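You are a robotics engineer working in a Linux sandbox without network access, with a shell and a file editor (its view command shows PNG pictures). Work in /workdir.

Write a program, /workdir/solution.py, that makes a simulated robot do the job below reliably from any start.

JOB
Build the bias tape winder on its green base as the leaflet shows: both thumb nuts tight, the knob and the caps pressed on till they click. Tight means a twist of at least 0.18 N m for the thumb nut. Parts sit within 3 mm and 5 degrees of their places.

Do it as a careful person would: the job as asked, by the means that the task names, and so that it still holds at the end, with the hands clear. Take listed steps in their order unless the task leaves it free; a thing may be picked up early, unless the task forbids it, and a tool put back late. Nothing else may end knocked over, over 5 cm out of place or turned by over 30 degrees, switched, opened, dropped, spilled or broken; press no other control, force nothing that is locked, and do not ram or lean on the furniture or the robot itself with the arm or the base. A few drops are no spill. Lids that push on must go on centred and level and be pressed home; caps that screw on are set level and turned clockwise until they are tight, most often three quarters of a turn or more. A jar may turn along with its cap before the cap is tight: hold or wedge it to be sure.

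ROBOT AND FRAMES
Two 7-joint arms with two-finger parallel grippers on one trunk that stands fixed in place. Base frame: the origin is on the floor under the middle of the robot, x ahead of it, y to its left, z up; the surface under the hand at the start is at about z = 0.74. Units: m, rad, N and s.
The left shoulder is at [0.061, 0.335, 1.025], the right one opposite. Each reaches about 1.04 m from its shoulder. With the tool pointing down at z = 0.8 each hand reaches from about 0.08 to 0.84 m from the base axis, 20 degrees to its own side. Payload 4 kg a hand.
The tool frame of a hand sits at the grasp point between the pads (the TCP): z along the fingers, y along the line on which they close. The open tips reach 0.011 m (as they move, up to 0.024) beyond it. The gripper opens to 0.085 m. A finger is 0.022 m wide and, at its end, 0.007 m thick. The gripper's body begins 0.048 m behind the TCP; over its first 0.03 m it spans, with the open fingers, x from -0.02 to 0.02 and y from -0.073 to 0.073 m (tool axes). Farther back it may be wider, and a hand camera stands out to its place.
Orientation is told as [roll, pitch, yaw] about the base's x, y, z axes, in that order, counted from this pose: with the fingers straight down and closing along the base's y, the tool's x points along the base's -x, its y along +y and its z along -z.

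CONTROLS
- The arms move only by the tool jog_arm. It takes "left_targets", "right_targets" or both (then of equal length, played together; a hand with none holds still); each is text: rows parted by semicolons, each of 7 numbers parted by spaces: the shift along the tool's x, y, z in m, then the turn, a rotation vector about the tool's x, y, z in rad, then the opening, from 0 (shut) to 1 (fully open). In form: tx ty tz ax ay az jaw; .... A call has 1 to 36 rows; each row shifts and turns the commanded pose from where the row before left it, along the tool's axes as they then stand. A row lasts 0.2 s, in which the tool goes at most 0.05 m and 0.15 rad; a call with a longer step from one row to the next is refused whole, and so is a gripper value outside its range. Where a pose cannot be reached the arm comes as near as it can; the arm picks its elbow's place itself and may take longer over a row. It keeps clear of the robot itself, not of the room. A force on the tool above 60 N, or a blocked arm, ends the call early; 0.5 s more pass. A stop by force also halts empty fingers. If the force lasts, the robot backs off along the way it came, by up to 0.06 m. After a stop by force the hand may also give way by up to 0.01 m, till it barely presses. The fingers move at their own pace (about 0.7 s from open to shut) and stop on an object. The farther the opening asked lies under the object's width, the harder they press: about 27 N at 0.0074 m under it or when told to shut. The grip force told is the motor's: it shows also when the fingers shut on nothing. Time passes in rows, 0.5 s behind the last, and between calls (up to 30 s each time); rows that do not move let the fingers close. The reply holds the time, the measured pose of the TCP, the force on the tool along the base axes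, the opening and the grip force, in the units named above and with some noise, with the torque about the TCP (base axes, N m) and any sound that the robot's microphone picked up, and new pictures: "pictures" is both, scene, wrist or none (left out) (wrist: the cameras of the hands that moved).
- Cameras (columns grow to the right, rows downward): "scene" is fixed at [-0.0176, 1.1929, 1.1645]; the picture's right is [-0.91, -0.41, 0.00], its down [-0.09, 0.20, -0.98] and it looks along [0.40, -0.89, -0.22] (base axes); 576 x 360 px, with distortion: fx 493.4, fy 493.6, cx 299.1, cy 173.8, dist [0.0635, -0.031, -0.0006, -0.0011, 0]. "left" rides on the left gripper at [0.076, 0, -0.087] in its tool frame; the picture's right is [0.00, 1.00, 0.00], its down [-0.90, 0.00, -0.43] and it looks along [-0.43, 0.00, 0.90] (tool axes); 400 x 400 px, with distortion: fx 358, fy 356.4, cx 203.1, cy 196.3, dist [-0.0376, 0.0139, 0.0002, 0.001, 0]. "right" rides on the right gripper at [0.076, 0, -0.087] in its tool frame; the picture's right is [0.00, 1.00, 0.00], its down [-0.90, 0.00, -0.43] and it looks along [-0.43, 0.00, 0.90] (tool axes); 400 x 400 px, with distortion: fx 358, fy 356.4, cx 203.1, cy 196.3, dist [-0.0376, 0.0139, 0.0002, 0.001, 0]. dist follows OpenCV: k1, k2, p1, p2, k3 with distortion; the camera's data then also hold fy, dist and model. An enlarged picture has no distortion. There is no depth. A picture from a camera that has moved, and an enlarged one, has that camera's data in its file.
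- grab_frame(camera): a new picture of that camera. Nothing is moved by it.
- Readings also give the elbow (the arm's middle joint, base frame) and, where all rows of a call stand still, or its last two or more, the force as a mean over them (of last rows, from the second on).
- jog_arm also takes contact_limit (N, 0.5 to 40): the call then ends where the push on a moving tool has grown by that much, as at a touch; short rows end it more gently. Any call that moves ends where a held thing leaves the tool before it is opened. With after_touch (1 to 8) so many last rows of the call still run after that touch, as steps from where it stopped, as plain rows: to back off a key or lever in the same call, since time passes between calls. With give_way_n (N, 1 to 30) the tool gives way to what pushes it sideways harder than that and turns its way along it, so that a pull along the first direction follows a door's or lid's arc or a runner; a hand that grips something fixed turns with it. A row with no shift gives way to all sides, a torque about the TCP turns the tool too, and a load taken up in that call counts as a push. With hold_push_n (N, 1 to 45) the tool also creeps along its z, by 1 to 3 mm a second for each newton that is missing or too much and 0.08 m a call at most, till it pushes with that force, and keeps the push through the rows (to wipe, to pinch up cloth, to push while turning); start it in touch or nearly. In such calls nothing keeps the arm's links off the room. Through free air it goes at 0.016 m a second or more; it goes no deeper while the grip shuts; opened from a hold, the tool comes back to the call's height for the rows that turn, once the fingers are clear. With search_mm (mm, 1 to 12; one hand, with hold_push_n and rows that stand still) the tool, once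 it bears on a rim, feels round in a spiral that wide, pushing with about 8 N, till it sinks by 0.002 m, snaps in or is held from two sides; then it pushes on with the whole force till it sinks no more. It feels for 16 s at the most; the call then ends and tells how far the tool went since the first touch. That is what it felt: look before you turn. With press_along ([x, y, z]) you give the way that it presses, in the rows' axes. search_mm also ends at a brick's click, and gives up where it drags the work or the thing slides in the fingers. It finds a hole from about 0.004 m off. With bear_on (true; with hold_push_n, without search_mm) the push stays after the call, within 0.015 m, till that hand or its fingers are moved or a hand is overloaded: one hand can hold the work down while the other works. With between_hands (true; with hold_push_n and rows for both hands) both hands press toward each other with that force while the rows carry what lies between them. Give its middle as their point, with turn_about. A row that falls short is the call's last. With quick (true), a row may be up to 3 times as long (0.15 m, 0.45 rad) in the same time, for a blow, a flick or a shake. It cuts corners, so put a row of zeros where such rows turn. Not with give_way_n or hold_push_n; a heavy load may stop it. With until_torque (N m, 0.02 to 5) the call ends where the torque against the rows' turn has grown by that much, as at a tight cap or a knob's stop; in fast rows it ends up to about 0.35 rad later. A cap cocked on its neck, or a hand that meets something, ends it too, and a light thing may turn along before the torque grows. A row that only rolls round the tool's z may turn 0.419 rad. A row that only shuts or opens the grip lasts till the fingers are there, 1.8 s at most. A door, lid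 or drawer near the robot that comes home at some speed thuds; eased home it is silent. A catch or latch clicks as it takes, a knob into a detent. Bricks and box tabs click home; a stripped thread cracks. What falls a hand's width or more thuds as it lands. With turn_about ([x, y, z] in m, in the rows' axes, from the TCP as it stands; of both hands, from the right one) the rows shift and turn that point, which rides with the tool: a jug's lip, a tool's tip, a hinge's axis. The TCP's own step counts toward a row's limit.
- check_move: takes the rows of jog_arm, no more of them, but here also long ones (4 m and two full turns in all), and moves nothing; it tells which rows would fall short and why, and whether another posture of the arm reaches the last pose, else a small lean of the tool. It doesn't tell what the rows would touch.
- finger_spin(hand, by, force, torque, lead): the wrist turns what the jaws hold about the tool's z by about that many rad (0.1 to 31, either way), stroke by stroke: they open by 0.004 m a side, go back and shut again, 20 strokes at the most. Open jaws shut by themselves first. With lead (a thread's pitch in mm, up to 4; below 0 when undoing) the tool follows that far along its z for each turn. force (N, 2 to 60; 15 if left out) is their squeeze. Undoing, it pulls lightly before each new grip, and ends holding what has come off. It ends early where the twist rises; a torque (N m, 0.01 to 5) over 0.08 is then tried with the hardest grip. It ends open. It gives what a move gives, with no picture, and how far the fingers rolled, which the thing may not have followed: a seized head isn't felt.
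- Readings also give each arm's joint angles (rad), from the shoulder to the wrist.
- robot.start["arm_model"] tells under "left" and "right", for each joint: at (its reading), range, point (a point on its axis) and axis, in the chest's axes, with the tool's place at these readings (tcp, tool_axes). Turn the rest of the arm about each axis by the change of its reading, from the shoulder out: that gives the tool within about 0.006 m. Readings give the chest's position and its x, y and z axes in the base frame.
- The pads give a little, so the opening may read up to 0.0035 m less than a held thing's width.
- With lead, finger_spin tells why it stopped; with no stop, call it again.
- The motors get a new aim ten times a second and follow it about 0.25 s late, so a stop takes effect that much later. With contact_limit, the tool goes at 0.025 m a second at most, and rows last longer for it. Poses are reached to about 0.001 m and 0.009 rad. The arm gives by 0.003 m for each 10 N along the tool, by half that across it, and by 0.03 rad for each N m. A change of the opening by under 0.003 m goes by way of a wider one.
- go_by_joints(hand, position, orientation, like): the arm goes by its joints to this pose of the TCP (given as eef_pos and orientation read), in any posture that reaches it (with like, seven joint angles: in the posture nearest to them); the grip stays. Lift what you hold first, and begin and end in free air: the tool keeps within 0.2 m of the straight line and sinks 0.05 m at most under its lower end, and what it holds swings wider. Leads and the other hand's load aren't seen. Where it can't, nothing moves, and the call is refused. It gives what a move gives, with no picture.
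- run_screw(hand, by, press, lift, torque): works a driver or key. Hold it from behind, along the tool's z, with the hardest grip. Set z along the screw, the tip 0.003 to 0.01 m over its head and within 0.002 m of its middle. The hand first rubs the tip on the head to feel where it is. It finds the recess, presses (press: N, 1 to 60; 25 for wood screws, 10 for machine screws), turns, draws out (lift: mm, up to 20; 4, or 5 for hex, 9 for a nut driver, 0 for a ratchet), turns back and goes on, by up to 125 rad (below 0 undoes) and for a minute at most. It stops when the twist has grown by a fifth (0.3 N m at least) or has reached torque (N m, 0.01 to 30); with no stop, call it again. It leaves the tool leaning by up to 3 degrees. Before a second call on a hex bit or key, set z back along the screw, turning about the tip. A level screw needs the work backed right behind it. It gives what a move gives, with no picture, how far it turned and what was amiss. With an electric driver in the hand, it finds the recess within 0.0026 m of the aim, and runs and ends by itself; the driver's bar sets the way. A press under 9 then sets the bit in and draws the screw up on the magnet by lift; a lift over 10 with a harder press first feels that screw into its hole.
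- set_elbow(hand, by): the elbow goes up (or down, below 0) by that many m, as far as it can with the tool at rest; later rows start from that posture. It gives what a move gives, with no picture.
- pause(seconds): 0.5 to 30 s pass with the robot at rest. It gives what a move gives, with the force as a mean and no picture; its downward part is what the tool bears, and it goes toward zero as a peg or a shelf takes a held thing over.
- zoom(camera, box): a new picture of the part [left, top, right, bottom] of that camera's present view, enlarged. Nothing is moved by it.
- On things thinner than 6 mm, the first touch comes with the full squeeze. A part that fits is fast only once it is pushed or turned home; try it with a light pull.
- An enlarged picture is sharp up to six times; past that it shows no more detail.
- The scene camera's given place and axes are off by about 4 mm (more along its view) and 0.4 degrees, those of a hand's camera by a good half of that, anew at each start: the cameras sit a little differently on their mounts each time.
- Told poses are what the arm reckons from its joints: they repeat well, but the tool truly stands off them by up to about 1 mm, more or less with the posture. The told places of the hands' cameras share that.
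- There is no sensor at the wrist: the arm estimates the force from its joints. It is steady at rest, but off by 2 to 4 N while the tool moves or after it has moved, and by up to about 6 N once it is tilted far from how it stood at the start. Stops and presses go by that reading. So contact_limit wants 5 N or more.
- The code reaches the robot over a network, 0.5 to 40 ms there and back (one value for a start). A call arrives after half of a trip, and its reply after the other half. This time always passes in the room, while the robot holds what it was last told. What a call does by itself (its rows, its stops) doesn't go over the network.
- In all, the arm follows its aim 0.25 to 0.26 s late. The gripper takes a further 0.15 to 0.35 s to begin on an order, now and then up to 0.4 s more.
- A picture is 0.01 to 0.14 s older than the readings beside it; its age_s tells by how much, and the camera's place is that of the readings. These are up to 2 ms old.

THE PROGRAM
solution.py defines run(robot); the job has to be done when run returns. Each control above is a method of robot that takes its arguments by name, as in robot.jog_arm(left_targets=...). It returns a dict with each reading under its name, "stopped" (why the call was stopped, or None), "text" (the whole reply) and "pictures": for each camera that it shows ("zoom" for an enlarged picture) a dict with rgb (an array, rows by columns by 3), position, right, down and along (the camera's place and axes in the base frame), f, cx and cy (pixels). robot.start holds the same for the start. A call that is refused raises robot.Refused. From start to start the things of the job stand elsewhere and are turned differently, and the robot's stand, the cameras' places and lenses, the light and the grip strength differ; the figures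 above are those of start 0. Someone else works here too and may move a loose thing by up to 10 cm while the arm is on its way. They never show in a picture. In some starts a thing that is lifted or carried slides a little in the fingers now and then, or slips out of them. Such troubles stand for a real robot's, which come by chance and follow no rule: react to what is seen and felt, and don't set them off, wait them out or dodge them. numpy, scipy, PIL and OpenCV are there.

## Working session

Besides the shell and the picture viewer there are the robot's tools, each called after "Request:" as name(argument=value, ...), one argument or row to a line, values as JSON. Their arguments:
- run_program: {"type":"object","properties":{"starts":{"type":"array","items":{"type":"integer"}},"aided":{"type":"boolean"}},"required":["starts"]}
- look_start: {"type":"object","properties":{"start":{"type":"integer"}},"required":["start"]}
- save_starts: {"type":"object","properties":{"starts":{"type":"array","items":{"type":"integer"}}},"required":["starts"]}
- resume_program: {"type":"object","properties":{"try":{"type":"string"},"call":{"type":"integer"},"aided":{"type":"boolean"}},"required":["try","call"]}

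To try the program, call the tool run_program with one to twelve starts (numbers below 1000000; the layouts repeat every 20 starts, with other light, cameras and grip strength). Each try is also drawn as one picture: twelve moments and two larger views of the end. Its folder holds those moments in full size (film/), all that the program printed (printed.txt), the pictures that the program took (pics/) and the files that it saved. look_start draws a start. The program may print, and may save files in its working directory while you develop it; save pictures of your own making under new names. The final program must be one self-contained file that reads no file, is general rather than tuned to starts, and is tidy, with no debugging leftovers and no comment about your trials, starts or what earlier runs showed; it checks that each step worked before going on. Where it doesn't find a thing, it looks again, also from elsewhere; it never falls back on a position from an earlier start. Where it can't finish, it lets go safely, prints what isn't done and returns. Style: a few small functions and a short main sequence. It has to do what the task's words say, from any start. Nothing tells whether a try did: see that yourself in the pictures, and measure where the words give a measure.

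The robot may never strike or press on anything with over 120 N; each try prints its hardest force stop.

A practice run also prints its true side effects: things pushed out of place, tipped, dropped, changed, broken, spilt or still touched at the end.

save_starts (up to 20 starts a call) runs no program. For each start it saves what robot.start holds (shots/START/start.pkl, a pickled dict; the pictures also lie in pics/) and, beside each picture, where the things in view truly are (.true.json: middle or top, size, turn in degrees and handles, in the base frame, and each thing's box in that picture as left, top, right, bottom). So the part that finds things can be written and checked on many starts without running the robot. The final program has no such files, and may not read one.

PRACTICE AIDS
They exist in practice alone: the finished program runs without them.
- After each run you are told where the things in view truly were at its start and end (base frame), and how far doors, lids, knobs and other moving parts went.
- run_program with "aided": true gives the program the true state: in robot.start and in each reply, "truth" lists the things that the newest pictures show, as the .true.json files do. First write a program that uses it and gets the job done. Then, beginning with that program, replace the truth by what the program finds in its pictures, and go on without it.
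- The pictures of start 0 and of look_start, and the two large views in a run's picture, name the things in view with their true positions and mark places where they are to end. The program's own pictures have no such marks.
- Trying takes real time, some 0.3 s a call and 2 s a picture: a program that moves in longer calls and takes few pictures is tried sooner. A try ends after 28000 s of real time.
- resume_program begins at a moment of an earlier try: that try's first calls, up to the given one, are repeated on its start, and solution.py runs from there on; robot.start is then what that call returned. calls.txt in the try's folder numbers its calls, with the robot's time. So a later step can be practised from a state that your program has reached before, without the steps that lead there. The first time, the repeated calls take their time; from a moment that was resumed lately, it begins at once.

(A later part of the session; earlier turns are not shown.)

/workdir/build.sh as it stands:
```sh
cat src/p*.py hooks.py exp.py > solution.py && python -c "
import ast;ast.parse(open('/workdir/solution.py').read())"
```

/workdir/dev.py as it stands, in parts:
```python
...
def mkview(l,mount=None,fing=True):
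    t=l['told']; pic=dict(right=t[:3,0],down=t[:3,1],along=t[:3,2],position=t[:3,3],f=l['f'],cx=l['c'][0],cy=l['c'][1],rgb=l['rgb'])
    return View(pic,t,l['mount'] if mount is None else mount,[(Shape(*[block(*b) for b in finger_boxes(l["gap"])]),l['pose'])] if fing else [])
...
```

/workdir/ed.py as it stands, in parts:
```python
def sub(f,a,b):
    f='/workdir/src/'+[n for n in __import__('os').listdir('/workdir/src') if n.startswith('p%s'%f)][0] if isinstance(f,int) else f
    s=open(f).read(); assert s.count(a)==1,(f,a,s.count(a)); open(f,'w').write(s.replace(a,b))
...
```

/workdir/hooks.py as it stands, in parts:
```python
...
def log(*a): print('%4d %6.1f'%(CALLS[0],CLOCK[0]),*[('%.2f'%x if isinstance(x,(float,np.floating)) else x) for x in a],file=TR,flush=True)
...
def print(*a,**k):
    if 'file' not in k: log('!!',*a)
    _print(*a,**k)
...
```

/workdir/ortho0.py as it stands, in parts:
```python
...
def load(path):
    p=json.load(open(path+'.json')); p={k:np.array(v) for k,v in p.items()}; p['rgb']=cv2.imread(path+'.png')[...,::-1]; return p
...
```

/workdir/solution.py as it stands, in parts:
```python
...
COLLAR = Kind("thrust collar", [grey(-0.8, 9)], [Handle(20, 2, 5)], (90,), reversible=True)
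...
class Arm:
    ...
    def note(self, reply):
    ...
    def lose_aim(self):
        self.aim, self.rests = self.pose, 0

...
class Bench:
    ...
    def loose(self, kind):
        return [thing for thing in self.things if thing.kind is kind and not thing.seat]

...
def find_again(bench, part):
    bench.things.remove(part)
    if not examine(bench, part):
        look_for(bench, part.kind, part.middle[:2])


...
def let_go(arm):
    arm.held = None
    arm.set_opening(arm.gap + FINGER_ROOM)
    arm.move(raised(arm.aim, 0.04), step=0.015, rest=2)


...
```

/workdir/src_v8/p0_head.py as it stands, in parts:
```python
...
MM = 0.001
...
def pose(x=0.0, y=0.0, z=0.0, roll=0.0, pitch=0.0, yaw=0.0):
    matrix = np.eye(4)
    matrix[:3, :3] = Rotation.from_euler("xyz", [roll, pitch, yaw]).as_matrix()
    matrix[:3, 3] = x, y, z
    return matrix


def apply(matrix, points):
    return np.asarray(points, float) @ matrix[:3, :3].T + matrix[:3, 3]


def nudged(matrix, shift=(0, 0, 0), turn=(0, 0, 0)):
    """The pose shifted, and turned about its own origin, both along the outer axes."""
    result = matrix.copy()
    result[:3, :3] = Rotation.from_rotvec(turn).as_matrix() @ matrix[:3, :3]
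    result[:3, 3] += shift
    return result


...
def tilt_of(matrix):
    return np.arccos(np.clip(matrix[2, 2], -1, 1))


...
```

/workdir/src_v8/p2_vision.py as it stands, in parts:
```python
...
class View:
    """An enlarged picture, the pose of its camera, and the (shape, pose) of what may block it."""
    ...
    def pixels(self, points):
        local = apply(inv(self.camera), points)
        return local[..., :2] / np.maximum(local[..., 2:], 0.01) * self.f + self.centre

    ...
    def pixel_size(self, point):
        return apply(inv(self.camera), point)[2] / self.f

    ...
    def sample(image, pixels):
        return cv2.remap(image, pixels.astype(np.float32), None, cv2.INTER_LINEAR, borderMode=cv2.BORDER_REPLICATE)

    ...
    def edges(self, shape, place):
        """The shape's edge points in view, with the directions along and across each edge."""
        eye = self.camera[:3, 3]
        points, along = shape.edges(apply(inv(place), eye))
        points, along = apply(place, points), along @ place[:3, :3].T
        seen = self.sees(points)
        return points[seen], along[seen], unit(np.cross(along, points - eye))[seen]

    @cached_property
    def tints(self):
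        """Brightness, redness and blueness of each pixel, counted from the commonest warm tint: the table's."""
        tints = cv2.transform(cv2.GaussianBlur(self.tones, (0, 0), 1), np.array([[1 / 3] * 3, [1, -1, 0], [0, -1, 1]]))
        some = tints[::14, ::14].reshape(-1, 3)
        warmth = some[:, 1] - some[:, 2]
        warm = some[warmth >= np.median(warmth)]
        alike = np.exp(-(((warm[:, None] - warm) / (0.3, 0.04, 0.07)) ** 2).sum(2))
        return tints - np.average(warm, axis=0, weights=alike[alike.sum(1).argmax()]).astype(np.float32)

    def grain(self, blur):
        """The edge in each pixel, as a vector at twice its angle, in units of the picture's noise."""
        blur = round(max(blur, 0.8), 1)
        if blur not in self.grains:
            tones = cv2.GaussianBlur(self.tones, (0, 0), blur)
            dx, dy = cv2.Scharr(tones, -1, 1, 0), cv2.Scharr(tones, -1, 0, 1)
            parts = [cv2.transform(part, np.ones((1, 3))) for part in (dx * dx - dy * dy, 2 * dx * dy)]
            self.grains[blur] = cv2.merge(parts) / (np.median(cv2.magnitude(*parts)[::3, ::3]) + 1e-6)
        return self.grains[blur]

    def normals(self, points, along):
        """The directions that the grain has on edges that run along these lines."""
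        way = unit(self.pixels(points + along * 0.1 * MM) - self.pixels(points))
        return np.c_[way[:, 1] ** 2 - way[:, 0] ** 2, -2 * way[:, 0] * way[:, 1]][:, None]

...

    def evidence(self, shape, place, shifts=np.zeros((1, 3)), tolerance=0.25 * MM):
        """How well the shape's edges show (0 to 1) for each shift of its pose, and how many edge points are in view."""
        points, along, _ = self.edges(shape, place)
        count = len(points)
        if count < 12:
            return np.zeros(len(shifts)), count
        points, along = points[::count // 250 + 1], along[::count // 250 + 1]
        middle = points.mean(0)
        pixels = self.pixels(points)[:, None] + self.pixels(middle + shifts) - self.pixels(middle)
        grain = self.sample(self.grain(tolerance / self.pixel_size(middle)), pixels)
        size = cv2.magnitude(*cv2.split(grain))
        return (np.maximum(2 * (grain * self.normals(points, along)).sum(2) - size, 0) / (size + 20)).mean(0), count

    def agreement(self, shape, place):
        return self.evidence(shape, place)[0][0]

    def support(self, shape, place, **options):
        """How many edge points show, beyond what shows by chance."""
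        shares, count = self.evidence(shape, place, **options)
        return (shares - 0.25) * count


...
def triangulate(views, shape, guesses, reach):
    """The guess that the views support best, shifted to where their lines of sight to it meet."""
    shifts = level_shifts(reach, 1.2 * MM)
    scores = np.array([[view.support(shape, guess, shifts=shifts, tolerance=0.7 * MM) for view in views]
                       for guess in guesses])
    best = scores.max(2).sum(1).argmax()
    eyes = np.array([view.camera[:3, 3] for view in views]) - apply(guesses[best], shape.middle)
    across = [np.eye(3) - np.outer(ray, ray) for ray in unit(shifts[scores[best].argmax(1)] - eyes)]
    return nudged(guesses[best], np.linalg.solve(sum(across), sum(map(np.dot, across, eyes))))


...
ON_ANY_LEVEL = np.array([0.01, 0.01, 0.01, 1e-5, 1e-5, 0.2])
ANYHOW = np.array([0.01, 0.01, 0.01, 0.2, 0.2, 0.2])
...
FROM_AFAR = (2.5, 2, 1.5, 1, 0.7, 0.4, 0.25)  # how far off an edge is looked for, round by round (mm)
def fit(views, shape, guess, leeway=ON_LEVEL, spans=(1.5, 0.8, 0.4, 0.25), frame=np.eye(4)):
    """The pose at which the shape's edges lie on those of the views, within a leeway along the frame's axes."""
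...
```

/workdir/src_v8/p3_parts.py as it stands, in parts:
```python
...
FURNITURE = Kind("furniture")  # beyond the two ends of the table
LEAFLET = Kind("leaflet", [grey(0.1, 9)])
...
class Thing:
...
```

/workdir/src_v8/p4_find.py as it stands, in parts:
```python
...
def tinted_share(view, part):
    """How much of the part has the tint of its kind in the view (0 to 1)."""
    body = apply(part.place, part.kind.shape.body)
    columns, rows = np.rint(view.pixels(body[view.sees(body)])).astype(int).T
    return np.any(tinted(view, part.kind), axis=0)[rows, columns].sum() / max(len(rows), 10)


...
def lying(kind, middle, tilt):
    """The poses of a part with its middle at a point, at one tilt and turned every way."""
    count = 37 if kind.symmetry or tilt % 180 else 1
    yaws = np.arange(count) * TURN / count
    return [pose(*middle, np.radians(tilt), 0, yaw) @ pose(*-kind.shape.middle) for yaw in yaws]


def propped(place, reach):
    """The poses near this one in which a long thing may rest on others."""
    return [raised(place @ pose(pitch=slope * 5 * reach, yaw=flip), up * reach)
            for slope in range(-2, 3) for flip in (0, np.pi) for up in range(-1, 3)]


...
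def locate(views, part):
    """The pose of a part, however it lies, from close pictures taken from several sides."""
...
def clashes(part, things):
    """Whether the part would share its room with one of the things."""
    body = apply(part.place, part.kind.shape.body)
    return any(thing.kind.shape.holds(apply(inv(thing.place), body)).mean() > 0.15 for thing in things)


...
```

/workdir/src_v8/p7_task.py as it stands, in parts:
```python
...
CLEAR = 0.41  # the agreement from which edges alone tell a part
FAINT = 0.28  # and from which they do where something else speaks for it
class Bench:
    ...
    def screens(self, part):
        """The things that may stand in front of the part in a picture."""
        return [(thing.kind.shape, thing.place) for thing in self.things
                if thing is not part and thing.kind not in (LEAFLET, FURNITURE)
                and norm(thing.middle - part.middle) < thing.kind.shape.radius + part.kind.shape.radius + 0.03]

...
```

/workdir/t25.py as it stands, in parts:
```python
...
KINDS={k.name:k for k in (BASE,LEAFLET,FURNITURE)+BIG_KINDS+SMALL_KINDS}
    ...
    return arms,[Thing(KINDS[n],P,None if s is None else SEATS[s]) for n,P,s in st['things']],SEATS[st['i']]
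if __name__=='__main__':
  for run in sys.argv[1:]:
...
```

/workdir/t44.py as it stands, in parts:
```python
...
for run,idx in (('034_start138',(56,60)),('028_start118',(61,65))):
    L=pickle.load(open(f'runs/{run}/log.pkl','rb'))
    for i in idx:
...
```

```bash
cd /workdir; cat > t55.py <<'EOF'
from t25 import *
cv2.setNumThreads(1)
import copy
def triple(run,i,L=None):
    L=L or pickle.load(open(f'runs/{run}/log.pkl','rb'))
    n,g,P=L[i]['fits'][-1]; k=KINDS[n]; part=Thing(k,g); th=[Thing(KINDS[a],b) for a,b in L[i]['things'] if a in KINDS]; V=[]
    for l in L[i:i+3]:
        v=mkview(l); v.screens+=[(t.kind.shape,t.place) for t in th if t.kind not in(LEAFLET,FURNITURE) and norm(t.middle-part.middle)<t.kind.shape.radius+k.shape.radius+0.03]; V.append(v)
    return V,part,th,Thing(k,P)
def loc2(views, part, reaches):
    kind, shape, found = part.kind, part.kind.shape, []
    middle = pose(*shape.middle)
    for tilt in (0, *kind.topples):
        place = part.place
        for reach in reaches:
            guesses = lying(kind, apply(place, shape.middle), tilt) if shape.radius < 0.1 else propped(place, reach)
            place = triangulate(views, shape, guesses, reach)
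        found.append((1.1, fit(views, shape, place, ON_ANY_LEVEL)))
        for step in (8, 6, 5, 4, 3, 2):
            turns = np.r_[np.zeros((1, 3)), np.eye(3), -np.eye(3)] * step * MM / shape.radius
            guesses = [place @ nudged(middle, turn=turn) @ inv(middle) for turn in turns]
            place = triangulate(views, shape, guesses, 8 * MM)
        if kind.reversible and place[2, 2] < 0:
            place = place @ middle @ pose(roll=np.pi) @ inv(middle)
        found.append((1, fit(views, shape, place, ANYHOW, FROM_AFAR)))
    return max(found, key=lambda pair: pair[0] * sum(view.support(shape, pair[1])[0] for view in views))[1]
def blotted(view,w=1.5*MM):
    mask=np.zeros(view.rgb.shape[:2],np.float32)
    for shape,place in view.screens:
        pts=view.edges(shape,place)[0]
        for p,u in zip(pts,view.pixels(pts)):
            cv2.circle(mask,np.rint(u).astype(int),int(w/view.pixel_size(p)),1,-1)
    return mask
def desc(V,f,th):
    return '%s tilt %3.0f agr %s tint %.2f clash %d'%((f.middle*1e3).round(),np.degrees(tilt_of(f.place)),np.array([v.agreement(f.kind.shape,f.place) for v in V]),np.mean([tinted_share(v,f) for v in V]),clashes(f,th))
if __name__=='__main__':
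  run=sys.argv[1]; L=pickle.load(open(f'runs/{run}/log.pkl','rb'))
  for i in map(int,sys.argv[2:]):
    V,part,th,old=triple(run,i,L); print(i,(part.middle*1e3).round(),'old',desc(V,old,th))
    for r in ((8*MM,8*MM),(12*MM,8*MM)):
        t=time.time(); f=Thing(part.kind,loc2(V,part,r)); print('   ',r,desc(V,f,th),'%.1fs'%(time.time()-t),flush=True)
EOF
python t55.py 041_start192 38 52 55 323 175
```

```text
38 [457. 245. 745.] old [461. 223. 749.] tilt  88 agr [0.25 0.42 0.45] tint 0.10 clash 1
    (0.008, 0.008) [457. 245. 752.] tilt  90 agr [0.49 0.55 0.57] tint 0.84 clash 0 5.4s
    (0.012, 0.008) [457. 245. 752.] tilt  90 agr [0.49 0.55 0.57] tint 0.84 clash 0 4.1s
52 [470. 236. 750.] old [461. 224. 744.] tilt  96 agr [0.5  0.5  0.48] tint 0.23 clash 1
    (0.008, 0.008) [470. 235. 752.] tilt  73 agr [0.2  0.19 0.56] tint 0.11 clash 0 3.9s
    (0.012, 0.008) [458. 244. 752.] tilt  90 agr [0.4  0.47 0.45] tint 0.79 clash 0 3.9s
55 [467. 226. 750.] old [462. 223. 751.] tilt  89 agr [0.17 0.42 0.43] tint 0.33 clash 1
    (0.008, 0.008) [462. 223. 751.] tilt  89 agr [0.2  0.4  0.46] tint 0.38 clash 1 4.5s
    (0.012, 0.008) [462. 223. 751.] tilt  89 agr [0.17 0.42 0.43] tint 0.33 clash 1 4.1s
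323 [467. 236. 750.] old [461. 223. 750.] tilt  86 agr [0.24 0.43 0.42] tint 0.31 clash 1
    (0.008, 0.008) [467. 239. 751.] tilt 103 agr [0.46 0.2  0.24] tint 0.35 clash 0 3.7s
    (0.012, 0.008) [460. 223. 746.] tilt  90 agr [0.39 0.5  0.62] tint 0.21 clash 1 3.7s
175 [ 549. -195.  750.] old [ 554. -193.  737.] tilt  82 agr [0.45 0.32 0.53] tint 0.08 clash 0
    (0.008, 0.008) [ 554. -194.  750.] tilt  78 agr [0.27 0.21 0.6 ] tint 0.20 clash 0 2.5s
    (0.012, 0.008) [ 550. -194.  750.] tilt  79 agr [0.34 0.18 0.57] tint 0.08 clash 1 2.7s
```

```bash
cd /workdir; cat > t56.py <<'EOF'
from t55 import *
class BView(View):
    def grain(self,blur):
        g=View.grain(self,blur)
        if not self.on: return g
        k=round(max(blur,.8),1)
        if k not in self.bg: self.bg[k]=g*self.keep[...,None]
        return self.bg[k]
    def edge_offsets(self,*a):
        on=self.on; self.on=on and self.full; r=View.edge_offsets(self,*a); self.on=on; return r
def mkb(v,w,full=False):
    b=copy.copy(v); b.__class__=BView; b.on=True; b.bg={}; b.full=full; b.keep=1-blotted(v,w); return b
if __name__=='__main__':
  run=sys.argv[1]; L=pickle.load(open(f'runs/{run}/log.pkl','rb'))
  for i in map(int,sys.argv[2:]):
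    V,part,th,old=triple(run,i,L); print(i,(part.middle*1e3).round(),'old',desc(V,old,th))
    for w in (1.5*MM,):
        t=time.time(); B=[mkb(v,w) for v in V]; f=Thing(part.kind,loc2(B,part,(25*MM,8*MM))); print('   ',w,desc(V,f,th),'blotted',np.array([v.agreement(f.kind.shape,f.place) for v in B]),'%.1fs'%(time.time()-t),flush=True)
    cv2.imwrite(f'v/blot{i}.png',np.hstack([cv2.resize((b.rgb[...,::-1]*(0.6+0.4*b.keep[...,None])).astype('u1'),(500,500)) for b in B]))
EOF
python t56.py 041_start192 28 38 52 55 323 175 131 141
```

```text
28 [494. 252. 745.] old [496. 238. 770.] tilt  89 agr [0.13 0.53 0.17] tint 0.00 clash 0
    0.0015 [486. 240. 764.] tilt  68 agr [0.12 0.19 0.72] tint 0.00 clash 0 blotted [0.12 0.15 0.68] 6.3s
38 [457. 245. 745.] old [461. 223. 749.] tilt  88 agr [0.25 0.42 0.45] tint 0.10 clash 1
    0.0015 [457. 245. 752.] tilt  90 agr [0.49 0.56 0.53] tint 0.84 clash 0 blotted [0.49 0.56 0.51] 4.2s
52 [470. 236. 750.] old [461. 224. 744.] tilt  96 agr [0.5  0.5  0.48] tint 0.23 clash 1
    0.0015 [457. 245. 751.] tilt  90 agr [0.49 0.58 0.51] tint 0.83 clash 0 blotted [0.49 0.58 0.49] 4.1s
55 [467. 226. 750.] old [462. 223. 751.] tilt  89 agr [0.17 0.42 0.43] tint 0.33 clash 1
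    0.0015 [457. 245. 751.] tilt  90 agr [0.48 0.54 0.54] tint 0.87 clash 0 blotted [0.48 0.54 0.52] 4.1s
323 [467. 236. 750.] old [461. 223. 750.] tilt  86 agr [0.24 0.43 0.42] tint 0.31 clash 1
    0.0015 [457. 245. 752.] tilt  90 agr [0.49 0.57 0.43] tint 0.84 clash 0 blotted [0.49 0.57 0.41] 4.3s
175 [ 549. -195.  750.] old [ 554. -193.  737.] tilt  82 agr [0.45 0.32 0.53] tint 0.08 clash 0
    0.0015 [ 553. -196.  741.] tilt   0 agr [0.16 0.2  0.18] tint 0.18 clash 0 blotted [0.06 0.08 0.06] 3.1s
131 [562. -92. 750.] old [561. -93. 750.] tilt  89 agr [0.46 0.42 0.47] tint 0.06 clash 1
    0.0015 [561. -91. 751.] tilt  90 agr [0.5  0.39 0.33] tint 0.05 clash 1 blotted [0.3  0.38 0.21] 4.4s
141 [ 701. -235.  750.] old [ 721. -234.  737.] tilt  90 agr [0.4  0.49 0.62] tint 0.96 clash 1
    0.0015 [ 725. -230.  736.] tilt  78 agr [0.24 0.24 0.22] tint 1.00 clash 1 blotted [0. 0. 0.] 3.3s
```

View /workdir/v/blot175.png

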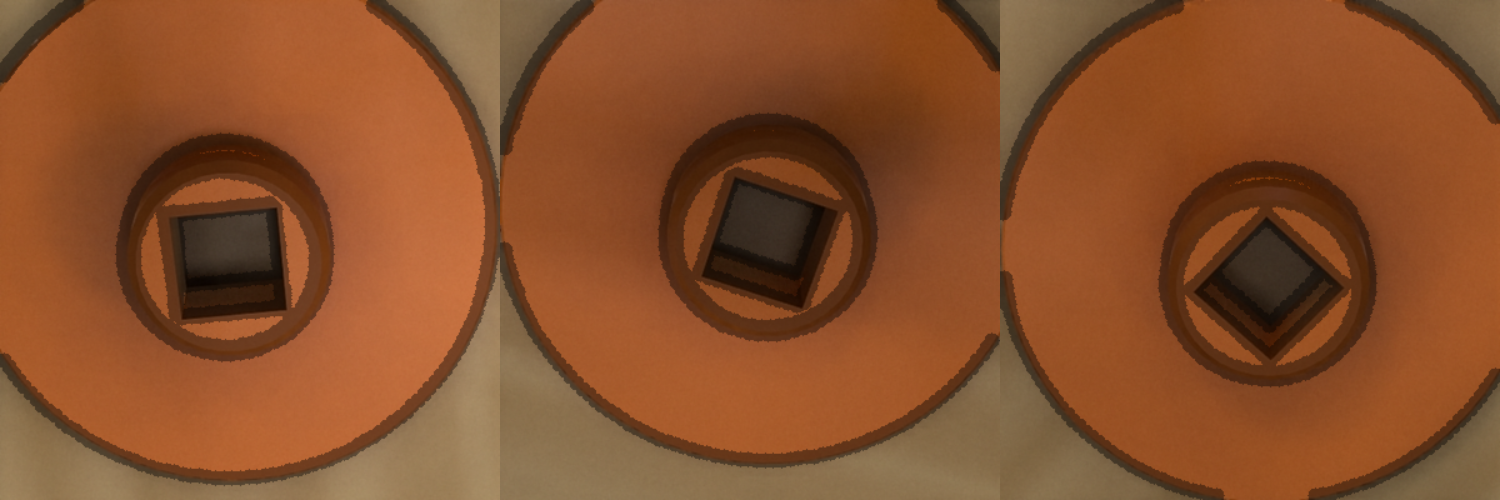

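```bash
cd /workdir; cat > t57.py <<'EOF'
from t56 import *
from multiprocessing import Pool
def acc(V,f,th):
    a=[v.agreement(f.kind.shape,f.place) for v in V]; e=FAINT if np.mean([tinted_share(v,f) for v in V])>.75 else CLEAR
    return bool(np.mean(a)>e and min(a)>e/2 and not clashes(f,th))
def one(f):
    run=f.split('/')[1]; out=[]
    idx=[int(l.split('locate')[1].split()[0]) for l in open(f) if '  locate ' in l and np.mean(np.fromstring(l.split('agr [')[1].split(']')[0],sep=' '))>0.28]
    if not idx or run=='041_start192': return
    try: L=pickle.load(open(f'runs/{run}/log.pkl','rb'))
    except Exception: return
    if 'things' not in L[0]: return
    for i in idx[:12]:
        V,part,th,old=triple(run,i,L)
        if len(V[0].screens)<2 or not acc(V,old,th): continue
        B=[mkb(v,1.5*MM) for v in V]
        a0=np.mean([v.agreement(old.kind.shape,old.place) for v in V]); a1=np.mean([v.agreement(old.kind.shape,old.place) for v in B])
        if a1>0.97*a0: print(run,i,part.kind.name,'untouched',flush=True); continue
        new=Thing(part.kind,loc2(B,part,(25*MM,8*MM)))
        same=norm(new.middle-old.middle)<1.5*MM
        print(run,i,part.kind.name,'%.2f>%.2f'%(a0,a1),'same' if same else 'DIFF','acc',acc(V,new,th),acc(B,new,th),*(() if same and acc(B,new,th) else ('\n     old',desc(V,old,th),'\n     new',desc(V,new,th))),flush=True)
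if __name__=='__main__':
    with Pool(2) as p: p.map(one,sorted(glob.glob('runs/0[234]*/trace.txt'))[::-1],1)
EOF
OMP_NUM_THREADS=1 OPENBLAS_NUM_THREADS=1 timeout 500 python t57.py > o1.txt 2>&1; grep -c untouched o1.txt; grep -v untouched o1.txt | cut -c1-150
```

```text
105
041_start198 86 knob 0.65>0.62 same acc True True
041_start184 57 thumb nut 0.71>0.62 same acc True True
040_start178 0 guide roller 0.58>0.54 same acc True True
038_start169 28 thrust collar 0.81>0.58 same acc True True
040_start178 4 guide roller 0.54>0.52 same acc True True
038_start164 65 thumb nut 0.72>0.68 same acc True True
036_start149 4 crank arm 0.75>0.60 same acc True True
035_start155 92 thumb nut 0.70>0.67 same acc True True
034_start138 41 bridge pillar 0.66>0.54 same acc True True
034_start134 39 bridge pillar 0.68>0.54 same acc True True
035_start149 67 crank arm 0.70>0.55 same acc True True
033_start140 22 thrust collar 0.75>0.56 same acc True True
034_start127 25 large gear 0.49>0.46 same acc True True
033_start128 19 thrust collar 0.76>0.58 same acc True True
032_start114 0 bridge plate 0.74>0.51 same acc True True
028_start122 60 idler gear 0.64>0.56 same acc True True
028_start122 67 idler gear 0.64>0.57 same acc True True
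028_start120 51 bridge plate 0.80>0.48 same acc True True
028_start122 74 idler gear 0.63>0.55 same acc True True
028_start120 58 bridge plate 0.76>0.46 same acc True True
028_start116 22 thrust collar 0.64>0.48 same acc True True
028_start122 81 idler gear 0.63>0.56 same acc True True
028_start115 44 bridge plate 0.76>0.46 same acc True True
028_start122 88 idler gear 0.64>0.57 same acc True True
028_start114 51 bridge plate 0.75>0.50 same acc True True
028_start122 95 idler gear 0.62>0.54 same acc True True
028_start122 102 idler gear 0.63>0.56 same acc True True
028_start114 55 bridge plate 0.73>0.54 same acc True True
028_start122 109 idler gear 0.64>0.58 same acc True True
027_start111 43 bridge plate 0.79>0.51 same acc True True
028_start122 116 idler gear 0.63>0.56 same acc True True
027_start105 56 bridge plate 0.43>0.42 DIFF acc True True 
     old [493. -80. 756.] tilt   7 agr [0.29 0.45 0.55] tint 0.75 clash 0 
     new [493. -80. 754.] tilt   0 agr [0.33 0.44 0.53] tint 0.75 clash 0
027_start101 47 bridge plate 0.79>0.48 same acc True True
027_start100 52 bridge pillar 0.78>0.73 same acc True True
027_start105 60 bridge plate 0.43>0.41 same acc True True
021_start3 79 lower reel flange 0.74>0.60 same acc True True
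027_start105 64 bridge plate 0.55>0.50 same acc True True
021_start3 84 knob 0.63>0.61 same acc True True
027_start105 67 bridge plate 0.78>0.75 same acc True True
021_start22 100 knob 0.47>0.41 same acc True True
021_start25 35 small gear 0.57>0.55 same acc True True
021_start19 60 thumb nut 0.73>0.70 same acc True True
021_start19 72 guide roller 0.78>0.74 same acc True True
021_start25 87 bridge plate 0.81>0.79 same acc True True
021_start17 107 bridge pillar 0.82>0.76 same acc True True
021_start15 51 thumb nut 0.73>0.62 same acc True True
021_start14 78 guide roller 0.74>0.68 same acc True True
021_start17 132 bridge plate 0.73>0.40 same acc True True
021_start13 60 thumb nut 0.66>0.59 same acc True True
021_start11 89 knob 0.67>0.65 same acc True True
021_start13 88 guide roller 0.76>0.55 same acc True True
021_start1 46 bridge plate 0.78>0.45 same acc True True
020_start9 35 large gear 0.64>0.59 same acc True True
020_start8 91 thumb nut 0.71>0.68 same acc True True
020_start7 43 bridge pillar 0.63>0.51 same acc True True
```

```bash
cd /workdir; cat ed.py; cat > e1.py <<'EOF'
from ed import *
sub(2,'''    def grain(self, blur):''','''    @cached_property
    def unclaimed(self):
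        """The mask of the pixels that lie clear of the edges of all screens."""
        mask = np.ones(self.rgb.shape[:2], np.float32)
        for point in np.concatenate([self.edges(*screen)[0] for screen in self.screens]):
            cv2.circle(mask, np.rint(self.pixels(point)).astype(int), int(1.5 * MM / self.pixel_size(point)), 0, -1)
        return mask

    def grain(self, blur):''')
sub(2,"shifts=np.zeros((1, 3)), tolerance=0.25 * MM):","shifts=np.zeros((1, 3)), tolerance=0.25 * MM, unclaimed=False):")
sub(2,'''        return (np.maximum(2 * (grain * self.normals(points, along)).sum(2) - size, 0) / (size + 20)).mean(0), count
''','''        shown = np.maximum(2 * (grain * self.normals(points, along)).sum(2) - size, 0) / (size + 20)
        return (shown * self.sample(self.unclaimed, pixels) if unclaimed else shown).mean(0), count
''')
sub(2,'''    scores = np.array([[view.support(shape, guess, shifts=shifts, tolerance=0.7 * MM) for view in views]
                       for guess in guesses])''','''    scores = np.array([[view.support(shape, guess, shifts=shifts, tolerance=0.7 * MM, unclaimed=True) for view in views]
                       for guess in guesses])''')
sub(4,'''    return max(found, key=lambda pair: pair[0] * sum(view.support(shape, pair[1])[0] for view in views))[1]
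''','''    scores = [weight * sum(view.support(shape, place, unclaimed=True)[0] for view in views) for weight, place in found]
    return found[np.argmax(scores)][1]
''')
EOF
python e1.py; awk 'length>120' src/*.py
cat > t58.py <<'EOF'
from t55 import *
run=sys.argv[1]; L=pickle.load(open(f'runs/{run}/log.pkl','rb'))
for i in map(int,sys.argv[2:]):
    V,part,th,old=triple(run,i,L); print(i,'old',desc(V,old,th)); print('   new',desc(V,Thing(part.kind,locate(V,part)),th),flush=True)
EOF
python t58.py 041_start192 38 55; python t58.py 027_start105 56 60 64; cat src/p5_arm.py; cat src/p6_plan.py
```

```text
def sub(f,a,b):
    f='/workdir/src/'+[n for n in __import__('os').listdir('/workdir/src') if n.startswith('p%s'%f)][0] if isinstance(f,int) else f
    s=open(f).read(); assert s.count(a)==1,(f,a,s.count(a)); open(f,'w').write(s.replace(a,b))
def between(f,a,b,new):
    g='/workdir/src/'+[n for n in __import__('os').listdir('/workdir/src') if n.startswith('p%s'%f)][0] if isinstance(f,int) else f
    s=open(g).read(); i=s.index(a); j=s.index(b,i) if b else len(s); open(g,'w').write(s[:i]+new+s[j:])
38 old [461. 223. 749.] tilt  88 agr [0.25 0.42 0.45] tint 0.10 clash 1
   new [457. 245. 752.] tilt  90 agr [0.5  0.55 0.57] tint 0.84 clash 0
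55 old [462. 223. 751.] tilt  89 agr [0.17 0.42 0.43] tint 0.33 clash 1
   new [457. 245. 751.] tilt  90 agr [0.48 0.54 0.54] tint 0.87 clash 0
56 old [493. -80. 756.] tilt   7 agr [0.29 0.45 0.55] tint 0.75 clash 0
   new [493. -80. 754.] tilt   0 agr [0.32 0.44 0.52] tint 0.75 clash 0
60 old [493. -80. 755.] tilt   7 agr [0.27 0.44 0.57] tint 0.75 clash 0
   new [493. -80. 755.] tilt   7 agr [0.27 0.44 0.57] tint 0.75 clash 0
64 old [485. -80. 752.] tilt   7 agr [0.52 0.54 0.59] tint 0.72 clash 0
   new [486. -80. 752.] tilt   3 agr [0.5  0.53 0.66] tint 0.73 clash 0
# ---------------------------------------------------------------- arms
# A hand's pose has its z up along the fingers and its x away from the camera.

FULL_GAP = 0.085
TRAVEL_Z = 0.935
TO_TOOL = np.array([-1, 1, -1, -1, 1, -1])
UPPER_ARM, FOREARM, WRIST = 0.421, 0.314, (0, 0, 0.31)
EASY_JOINTS = np.array([(-2, 2), (0, 1.9), (-1, 1), (0.35, 2.42), (-1.9, 1.9), (0.15, 1.98), (-2.75, 2.75)])
STILL = np.zeros(6)


def tip_depth(gap):
    """How far the fingertips reach beyond the TCP."""
    return 0.024 - 0.013 * (max(gap, 0) / FULL_GAP) ** 2.2


def finger_boxes(gap):
    """The limits in x, y and z (mm) of boxes round the fingers."""
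    inner, tip = gap / 2 / MM, -tip_depth(gap) / MM
    return [((-width, width), np.sort(side * (inner + np.array(across))), tip + np.array(up)) for side in (-1, 1)
            for width, across, up in ((11.5, (0, 8), (-0.5, 38)), (12, (3, 16), (14, 40)), (19, (5, 32), (34, 75)))]


class Arm:
    """One arm, with the pose that it was last told to take (aim) and its last readings."""

    def __init__(self, robot, name):
        self.robot, self.name, self.side = robot, name, 1 if name == "left" else -1
        self.shoulder = np.array([0.061, 0.335 * self.side, 1.025])
        self.sounds = []
        self.note(robot.start)
        self.lose_aim()
        self.opening = min(self.gap, FULL_GAP)
        self.lens = lens = (robot.start["pictures"].get(name) or robot.grab_frame(camera=name)["pictures"][name])
        axes = Rotation.from_matrix(np.c_[lens["right"], lens["down"], lens["along"]])
        self.camera, self.mount = inv(self.pose) @ pose(*lens["position"], *axes.as_euler("xyz")), np.eye(4)
        self.park = self.from_polar(0.42, 0.55 * self.side, 1.03, 0, 0, 0)
        self.kit = None    # the pose of the base as this arm measures it
        self.held = None   # the pose of a part in the hand
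        self.misses = []   # the poses in which the hand has gone for a part and not got it
        self.fence = 1.0   # the x beyond which the hand must not swing or turn

    @property
    def parked(self):
        return apart(self.pose, self.park) < 0.02

    def note(self, reply):
        self.reply = reply
        self.pose = pose(*reply[f"{self.name}_eef_pos"], *reply[f"{self.name}_orientation"])
        self.gap = reply[f"{self.name}_finger_gap"]
        self.grip_force = reply[f"{self.name}_finger_force"]
        self.joints = np.array(reply[f"{self.name}_joint angles"])
        self.sounds += re.findall(r"\w+", " ".join(re.findall("heard:(.*)", reply["text"])))
        return reply

    def lose_aim(self):
        self.aim, self.rests = self.pose, 0

    def track_aim(self):
        """At rest in free air the pose scatters round the aim, so its running mean tells the aim."""
        self.rests = min(self.rests + 1, 5) if apart(self.pose, self.aim) < 2.5 * MM else 1
        self.aim = nudged(self.aim, (self.pose - self.aim)[:3, 3] / self.rests,
                          turn_of(self.pose @ inv(self.aim)) / self.rests)

    def posture(self, hand):
        """The joint angles for a pose of the hand, with the elbow on top."""
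        x, y, z = apply(hand, WRIST) - self.shoulder
        stretch = (x * x + y * y + z * z - UPPER_ARM ** 2 - FOREARM ** 2) / (2 * UPPER_ARM * FOREARM)
        bend = np.arccos(np.clip(stretch, -1, 1))
        lift = np.arctan2(np.hypot(x, y), z) - np.arctan2(FOREARM * np.sin(bend), UPPER_ARM + FOREARM * np.cos(bend))
        bearing = np.arctan2(y, x)
        wrist = inv(pose(pitch=lift + bend, yaw=bearing)) @ hand @ pose(roll=np.pi)
        return np.array([-self.side * bearing, lift, 0, bend, self.side * np.arctan2(wrist[1, 2], wrist[0, 2]),
                         tilt_of(wrist), self.side * np.arctan2(wrist[2, 1], -wrist[2, 0])])

    def strain(self, hand):
        """Near 0 for an easy pose, over 1 for one that is out of reach."""
        return np.sum(((self.posture(hand) - EASY_JOINTS.mean(1)) / np.ptp(EASY_JOINTS, axis=1) * 2) ** 8)

    def cramped(self, hand):
        """Whether the wrist would come too near the trunk or the other arm in its parking pose."""
        x, y, _ = apply(hand, WRIST)
        return x < 0.2 or 0.52 * x + 0.85 * self.side * y < -0.05

    def easiest(self, hands):
        """Of poses listed by their lean, the one that is easy to reach, with little lean and this side of the fence."""
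        def cost(lean):
            return self.strain(aloft(hands[lean])) + 3 * abs(lean) + 50 * max(0, hands[lean][0, 3] - self.fence)

        return hands[min(hands, key=cost)]

    def polar(self, hand):
        """The wrist's radius and bearing from the shoulder; the hand's height, roll, pitch and turn from mid-range."""
        x, y, _ = apply(hand, WRIST) - self.shoulder
        roll, pitch, yaw = Rotation.from_matrix(hand[:3, :3]).as_euler("xyz")
        bearing = np.arctan2(y, x)
        return np.array([np.hypot(x, y), bearing, hand[2, 3], roll, pitch, wrapped(yaw - bearing - np.pi)])

    def from_polar(self, radius, bearing, z, roll, pitch, twist):
        hand = pose(roll=roll, pitch=pitch, yaw=twist + bearing + np.pi)
        x, y, _ = self.shoulder - apply(hand, WRIST)
        return nudged(hand, (x + radius * np.cos(bearing), y + radius * np.sin(bearing), z))

    def arc(self, source, target, step, turn=0.14):
        """The poses, a row apart, on an arc round the shoulder from the source to the target."""
        start, end = self.polar(source), self.polar(target)
        change = end - start
        angle = norm(change[3:5]) + abs(change[1] + change[5])
        length = norm([change[0], change[1] * max(start[0], end[0]), change[2]])
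        length += norm(WRIST) * (norm(change[3:5]) + abs(change[1] + change[5]) * max(norm(start[3:5]), norm(end[3:5])))
        return [self.from_polar(*p) for p in np.linspace(start, end, int(max(length / step, angle / turn)) + 2)[1:]]

    def swing(self, source, target, step, bulk=0.0):
        """Likewise, but drawn back so that a load of that radius stays this side of the fence."""
        def drawn_back(hand):
            return nudged(hand, (min(0, self.fence - bulk - hand[0, 3]), 0, 0))

        return [*self.arc(source, drawn_back(source), step), *map(drawn_back, self.arc(source, target, step, 0.13))]

    def rows(self, targets, step):
        way = [self.aim]
        for target in targets:
            way += self.arc(way[-1], target, step)
        moves = [inv(a) @ b for a, b in zip(way, way[1:]) if not np.allclose(a, b)]
        return [np.r_[move[:3, 3], turn_of(move)] * TO_TOOL for move in moves]

    def jog(self, rows, **options):
        """Plays rows; tells whether they ran to their end."""
        for first in range(0, len(rows), 36):
            text = "; ".join(" ".join(f"{value:.6f}" for value in (*row, self.opening / FULL_GAP))
                             for row in rows[first:first + 36])
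            reply = self.note(self.robot.jog_arm(**{f"{self.name}_targets": text}, **options))
            if reply["stopped"] or "out of reach" in reply["text"]:
                self.lose_aim()
                if self.held is not None and "left the tool" in reply["text"]:
                    raise Lost(f"a part has slipped out of the {self.name} hand")
                return False
        return True

    def move(self, *targets, step=0.045, rest=0, **options):
        """Moves through the targets; tells whether nothing stopped the hand."""
        done = self.jog(self.rows(targets, step) + [STILL] * rest, **options)
        if done:
            self.aim = targets[-1]
            if rest > 1:
                self.track_aim()
        return done

    def sink(self, z, force):
        """Goes slowly down to the height z, for as long as the force gets the hand any farther."""
        before = np.inf
        while z + 1.5 * MM < self.pose[2, 3] < before - 1.5 * MM:
            before, start, rests = self.pose[2, 3], self.aim, self.rests
            arrived = self.move(at_height(start, z), step=0.002, contact_limit=force)
            if not arrived and "row's line" in self.reply["text"]:
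                self.aim, self.rests = at_height(start, self.pose[2, 3]), min(rests, 1)

    def unwind(self, hand):
        """Goes by the joints to a pose in free air, into the posture with the elbow on top."""
        angles = Rotation.from_matrix(hand[:3, :3]).as_euler("xyz")
        try:
            self.note(self.robot.go_by_joints(hand=self.name, position=hand[:3, 3].tolist(),
                                              orientation=angles.tolist(), like=self.posture(hand).tolist()))
        except self.robot.Refused as refusal:
            raise Trouble(f"the {self.name} hand cannot get there: {refusal}") from None
        self.lose_aim()

    def travel(self, hand, gap=None, bulk=0.0):
        """Goes up to the travelling height, across, and down to the pose; the fingers go to gap on the way."""
        if self.aim[2, 3] < TRAVEL_Z - MM:
            self.expect(self.move(aloft(self.aim), step=0.035))
        self.opening = self.opening if gap is None else gap
        way = self.swing(self.aim, aloft(hand), 0.044, bulk)
        arrived = self.move(*way)
        self.expect(not self.reply["stopped"])
        if not arrived or np.abs(self.joints - self.posture(way[-1]))[:5].max() > 1.7:
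            self.unwind(aloft(way[-1], TRAVEL_Z + 0.03))
        self.expect(self.move(aloft(hand), hand, step=0.03, rest=2))

    def expect(self, arrived):
        if not arrived:
            raise Trouble(f"the {self.name} hand was stopped on its way")

    def set_opening(self, gap):
        self.opening = np.clip(gap, 0, FULL_GAP)
        self.jog([STILL] * 2)

    def look(self, point=None, radius=1.0, screens=()):
        """An enlarged picture of the ball round point, or the whole picture."""
        lens, corner, half = self.lens, (0, 0), 200
        if point is not None:
            x, y, z = apply(inv(self.pose @ self.camera @ self.mount), point)
            half = int(np.clip(radius * lens["f"] / z, 50, 200))
            corner = np.clip(np.array([x, y]) / z * lens["f"] + (lens["cx"], lens["cy"]) - half, 0, 400 - 2 * half)
        left, top = map(int, corner)
        reply = self.robot.zoom(camera=self.name, box=[left, top, left + 2 * half, top + 2 * half])
        fingers = Shape(*[block(*box) for box in finger_boxes(self.gap)])
        return View(reply["pictures"]["zoom"], self.pose @ self.camera, self.mount, [(fingers, self.pose), *screens])


def aloft(hand, z=TRAVEL_Z):
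    return at_height(hand, max(z, hand[2, 3]))


# ---------------------------------------------------------------- choosing grips

PALM = 0.048          # from the TCP
FINGER_ROOM = 0.011   # how much wider than a part the fingers open
ROOMY = 2             # the effort up to which a hand has room to spare
FAIR = 6              # the cost up to which a plan is good enough to look no further
HOPELESS = 9          # the cost from which a plan is not worth trying
BODY_BOXES = [((-21, 21), (-45, 45), (48, 80)), ((-40, 40), (-45, 45), (78, 150)), ((-70, 70), (-70, 70), (150, 360)),
              ((-98, -20), (-22, 22), (68, 150))]
BODY_CORNERS = np.array([corner for box in BODY_BOXES for corner in product(*box)]) * MM


@dataclass(eq=False)
class Plan:
    cost: float
    arm: Arm
    part: Thing
    width: float
    grip: np.ndarray      # the pose of the hand in the part's axes
    goal: np.ndarray      # the pose of the part in the base's axes
    drop: float           # how far over the goal the part is let go


@cache
def every_way(count=24):
    return [pose(yaw=way * TURN / count) for way in range(count)]


def top_grips(kind, leans=(0, -0.2, 0.2, -0.4, 0.4, 0.6)):
    """The cost, the width and the pose of the hand in the part's axes for each way to hold it from above."""
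    for handle, lean in product(kind.handles, leans):
        tips = pose(handle.x * MM, 0, (handle.tip + 11 * abs(np.sin(lean))) * MM)
        hand = pose(pitch=lean) @ pose(z=tip_depth(handle.width * MM))
        for way in every_way(handle.ways):
            yield handle.cost + 4 * abs(lean), handle.width * MM, tips @ way @ hand


def side_grips(kind):
    """Likewise for the ways to hold it by its waist, from any side."""
    handle = kind.handles[-1]
    waist = pose(handle.x * MM, 0, handle.waist * MM)
    for lean, across in product(np.arange(-2.8, 2.85, 0.1), (-6, -3, 0, 3, 6)) if handle.waist else ():
        hand = pose(pitch=lean) @ pose(across * MM, 0, tip_depth(handle.width * MM) - 3 * MM)
        for way in every_way():
            yield 2 + abs(across) / 6, handle.width * MM, waist @ way @ hand


def pinches(part):
    """Likewise for the ways to pinch it from straight above, however it lies, across its centre of mass."""
    shape = part.kind.shape
    centre = pose(*apply(part.place, shape.body.mean(0)), yaw=yaw_of(part.place))
    for way in every_way():
        points = apply(inv(centre @ way) @ part.place, np.r_[shape.corners, shape.cloud])
        tip = max(points[:, 2].min() + 2 * MM, points[:, 2].max() - 40 * MM)
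        points = points[(np.abs(points[:, 0]) < 11 * MM) & (points[:, 2] > tip)]
        if len(points):
            left, right = (points[y > y.max() - 0.7 * MM].mean(0) for y in (points[:, 1], -points[:, 1]))
            width, slant = (left - right)[1], np.arccos(unit(left - right)[1])
            if width < FULL_GAP - FINGER_ROOM and slant < 0.6:
                hand = centre @ way @ pose(0, (left + right)[1] / 2, tip + tip_depth(width))
                yield 3 + 4 * slant, width, inv(part.place) @ hand


@cache
def hand_boxes(gap):
    return np.array(finger_boxes(gap) + BODY_BOXES) * MM


def room(boxes, place, cloud):
    """How far the boxes, in this pose, keep from the cloud of points."""
    local = apply(inv(place), cloud)
    local = local[np.all(np.abs(local) < np.abs(boxes).max((0, 2)) + 0.03, axis=1)][:, None]
    return np.maximum(boxes[..., 0] - local, local - boxes[..., 1]).max(2).min(initial=1)


def effort_among(things, part):
    """A function that tells how hard it is for an arm to have its hand in a pose among the things round the part."""
    clouds, known = [thing.cloud for thing in things if thing is not part], {}

    def effort(arm, hand, gap):
        strain = max(arm.strain(hand), arm.strain(aloft(hand)))
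        if strain > 1.2 or arm.cramped(hand):
            return np.inf
        key = (hand.round(4) + 0).tobytes(), gap
        if key not in known:
            over_table = apply(hand, BODY_CORNERS)[:, 2].min() - TABLE_Z - 0.012
            rooms = np.array([over_table] + [room(hand_boxes(gap), hand, cloud) for cloud in clouds])
            known[key] = 3 * np.exp(-rooms / (3 * MM)).sum()
        return strain + known[key] + 0.1 * arm.parked

    return effort


def overhang(kind, place, grip, width):
    """How far the fingertips reach below the part; infinite where the hand would lie too flat."""
    hand = place @ grip
    if hand[2, 2] < 0.3 or abs(hand[2, 1]) > 0.25:
        return np.inf
    tips = apply(hand, list(product((-0.011, 0.011), (-width / 2, width / 2), [-tip_depth(width)])))
    return max(0, apply(place, kind.shape.corners)[:, 2].min() - tips[:, 2].min() + 0.9 * MM)


def repeats(arm, hand):
    """How often the hand has failed to get a part in much this pose."""
    return sum(apart(hand, other) < 0.015 and abs(hand[:3, 1] @ other[:3, 1]) > 0.8 for other in arm.misses)


def ways_to_pick(arms, effort, part, grips, most=HOPELESS):
    """The cost, arm, width and grip of each way to pick the part up with at most so much effort, best first."""
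    kind, ways = part.kind, []
    for cost, width, grip in grips:
        if not overhang(kind, part.place, grip, width) and room(hand_boxes(width + 4 * MM), grip, kind.shape.cloud) > 0:
            hand = part.place @ grip
            efforts = {arm: effort(arm, hand, width + FINGER_ROOM) + repeats(arm, hand) for arm in arms}
            ways += [(cost + efforts[arm], arm, width, grip) for arm in arms if efforts[arm] < most]
    return sorted(ways, key=lambda way: way[0])


def best_plan(kit, effort, part, picks, goals, pin_height=0.0):
    """The easiest way for one hand to take the part to one of the goals, or None.

    The palm has to stay over a pin that stands so high in the goal.
    """
    limit, best = HOPELESS, None
    for cost, arm, width, grip in picks:
        for goal in goals if cost < limit else ():
            below = overhang(part.kind, goal, grip, width)
            if below < 8 * MM:
                drop = max(below, pin_height + 4 * MM - (goal @ grip - goal)[2, 3] - PALM)
                hand = raised(kit @ goal @ grip, drop)
                twist = abs(arm.polar(hand) - arm.polar(part.place @ grip))[5]
                total = cost + effort(arm, hand, width + FINGER_ROOM) + below / (3 * MM) + twist / 20
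                if total < limit:
                    limit, best = total, Plan(total, arm, part, width, grip, goal, drop)
    return best


def plan_to_seat(arms, things, part, seat, goal):
    effort = effort_among(things, part)
    picks = ways_to_pick(arms, effort, part, top_grips(part.kind))
    goals = [goal @ way for way in every_way(part.kind.symmetry or 24)]
    pin_height = 0 if seat.kind is PLATE else (seat.gates[0] - seat.foot) * MM
    return best_plan(things[0].place, effort, part, picks, goals, pin_height)


def free_spots(things, part, turns):
    """For each free spot on the table, the roomy and near ones first, the goals in which the part fits there."""
    shape, back = part.kind.shape, inv(things[0].place)
    cloud = apply(back, np.concatenate([thing.cloud for thing in things if thing is not part]))
    spots = [(x, y) for x in np.arange(-0.35, 0.36, 0.05) for y in (-0.115, -0.06, 0, 0.06, 0.115, 0.16, 0.2)
             if abs(x) > 0.17 or abs(y) > 0.1]
    rooms = {spot: min(norm(cloud[:, :2] - spot, axis=1).min(), 0.065) for spot in spots}
    for spot in sorted(spots, key=lambda spot: norm(apply(back, part.middle)[:2] - spot) - 5 * rooms[spot]):
        goals = [set_on(shape, pose(*spot) @ turn @ pose(*-shape.middle), TABLE_Z - BASE_Z) for turn in turns]
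        goals = [goal for goal in goals
                 if room(shape.box, goal, cloud) > 0.012 and apply(goal, shape.cloud)[:, 1].min() > TABLE_TOP[0][1]]
        if goals:
            yield goals


def stands_up(arms, kit, effort, kind, goal):
    """Whether a part that lies in the goal is easy to stand up on the spot."""
    part = Thing(kind, kit @ goal)
    picks = ways_to_pick(arms, effort, part, side_grips(kind), ROOMY)
    plan = best_plan(kit, effort, part, picks, [pose(*goal[:2, 3], TABLE_Z - BASE_Z) @ way for way in every_way(12)])
    return plan and plan.cost < FAIR - 1


def plan_detour(arms, things, part):
    """A way to stand the part on a free spot; else to lay it there, ready to be stood up; else just to move it."""
    kind, kit, effort = part.kind, things[0].place, effort_among(things, part)
    grips = [*top_grips(kind, (0, -0.3, 0.3, 0.6, 0.8)), *side_grips(kind), *pinches(part)]
    stood = [pose(roll=roll) @ way for roll in (0, np.pi)[:1 + kind.reversible] for way in every_way()]
    laid = [way @ pose(roll=np.radians(tilt)) for tilt in kind.topples if tilt % 180 for way in every_way(8)]
    moved = [way @ nudged(part.place, -part.place[:3, 3]) for way in every_way()]
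    for most, turns in (ROOMY, stood), (ROOMY, laid or moved), (HOPELESS, stood), (HOPELESS, laid), (HOPELESS, moved):
        picks = ways_to_pick(arms, effort, part, grips, most)
        for goals in islice(free_spots(things, part, turns), 0, 48, 2) if picks else ():
            if turns is laid:
                goals = [goal @ way for goal in goals if stands_up(arms, kit, effort, kind, goal)
                         for way in every_way(kind.symmetry or 24)]
            plan = best_plan(kit, effort, part, picks, goals)
            if plan and (plan.cost < FAIR or most > ROOMY):
                return plan
    return None
```

```bash
cd /workdir; echo "RESUME=('041_start192',108); UNTIL=4" > exp.py; ./build.sh
```

```text
bash: ./build.sh: Permission denied
```

Request:
resume_program(
  try="041_start192",
  call=108,
)

```text
start 192: the program ran to its end; ended at 1409 s after 524 calls; force stops 0; side effects: none; picture: runs/042_start192/film.png
truly, at the start (base frame, m): thrust collar middle [0.586, 0.396, 0.745], turned 1.0 degrees; thrust collar middle [0.679, 0.35, 0.745], turned 98.0 degrees; thrust collar middle [0.4, 0.275, 0.745], turned -142.0 degrees; large gear middle [0.596, 0.299, 0.762], turned -93.0 degrees; idler gear middle [0.399, 0.145, 0.751], turned 31.0 degrees; small gear middle [0.689, 0.432, 0.762], turned -2.0 degrees; bridge pillar middle [0.706, 0.225, 0.756], turned -31.0 degrees; bridge pillar middle [0.704, 0.097, 0.756], turned 165.0 degrees; bridge plate middle [0.652, 0.06, 0.744], turned -90.0 degrees; crank arm middle [0.588, 0.097, 0.756], turned 112.0 degrees; lower reel flange middle [0.553, -0.195, 0.748], turned 177.0 degrees; reel core middle [0.554, -0.348, 0.752], turned 143.0 degrees; upper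 reel flange middle [0.702, -0.2, 0.748], turned 27.0 degrees; guide roller middle [0.712, -0.006, 0.756], turned -145.0 degrees; thumb nut middle [0.393, 0.022, 0.748], turned -128.0 degrees; thumb nut middle [0.396, 0.327, 0.748], turned -52.0 degrees
truly, at the end (base frame, m): thrust collar middle [0.517, 0.057, 0.759], turned 10.0 degrees; thrust collar middle [0.517, 0.133, 0.759], turned 72.0 degrees; thrust collar middle [0.517, 0.005, 0.759], turned 180.0 degrees; large gear middle [0.517, 0.133, 0.787], turned -90.0 degrees; idler gear middle [0.517, 0.056, 0.775], turned 24.0 degrees; small gear middle [0.517, 0.005, 0.786], turned -90.0 degrees; bridge pillar middle [0.517, 0.208, 0.77], turned -43.0 degrees; bridge pillar middle [0.517, -0.077, 0.77], turned 76.0 degrees; bridge plate middle [0.517, 0.065, 0.791], turned -90.0 degrees; crank arm middle [0.517, 0.114, 0.813], turned -90.0 degrees; lower reel flange middle [0.517, 0.005, 0.805], turned -179.0 degrees; reel core middle [0.517, 0.005, 0.813], turned 177.0 degrees; upper reel flange middle [0.517, 0.005, 0.834], turned 58.0 degrees; guide roller middle [0.473, -0.042, 0.81], turned -113.0 degrees; thumb nut middle [0.517, 0.208, 0.803], turned -153.0 degrees; thumb nut middle [0.517, -0.077, 0.803], turned -121.0 degrees
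a part has slipped out of the left hand; looking for it
the winder is built
```

```bash
cd /workdir; bash build.sh; tail -2 solution.py; grep -c unclaimed solution.py
```

```text
def drag_free(b,p): log('  DRAG',p.kind.name,six(inv(b.kit)@p.place)); _drag(b,p)
RESUME=('041_start192',108); UNTIL=4
5
```

```bash
cd /workdir; cat > exp.py <<'EOF'
RESUME=('041_start192',108); UNTIL=3
_B2=Bench
def Bench(robot):
    b=_B2(robot); CALLS[0]=115
    for a in b.arms: a.note(robot.start); a.lose_aim()
    part=b.loose(COLLAR)[0]; part.place=pose(0.494,0.252,0.740)
    let_go(b.arms[0]); find_again(b,part)
    return b
EOF
bash build.sh; tail -3 solution.py
```

```text
    part=b.loose(COLLAR)[0]; part.place=pose(0.494,0.252,0.740)
    let_go(b.arms[0]); find_again(b,part)
    return b
```

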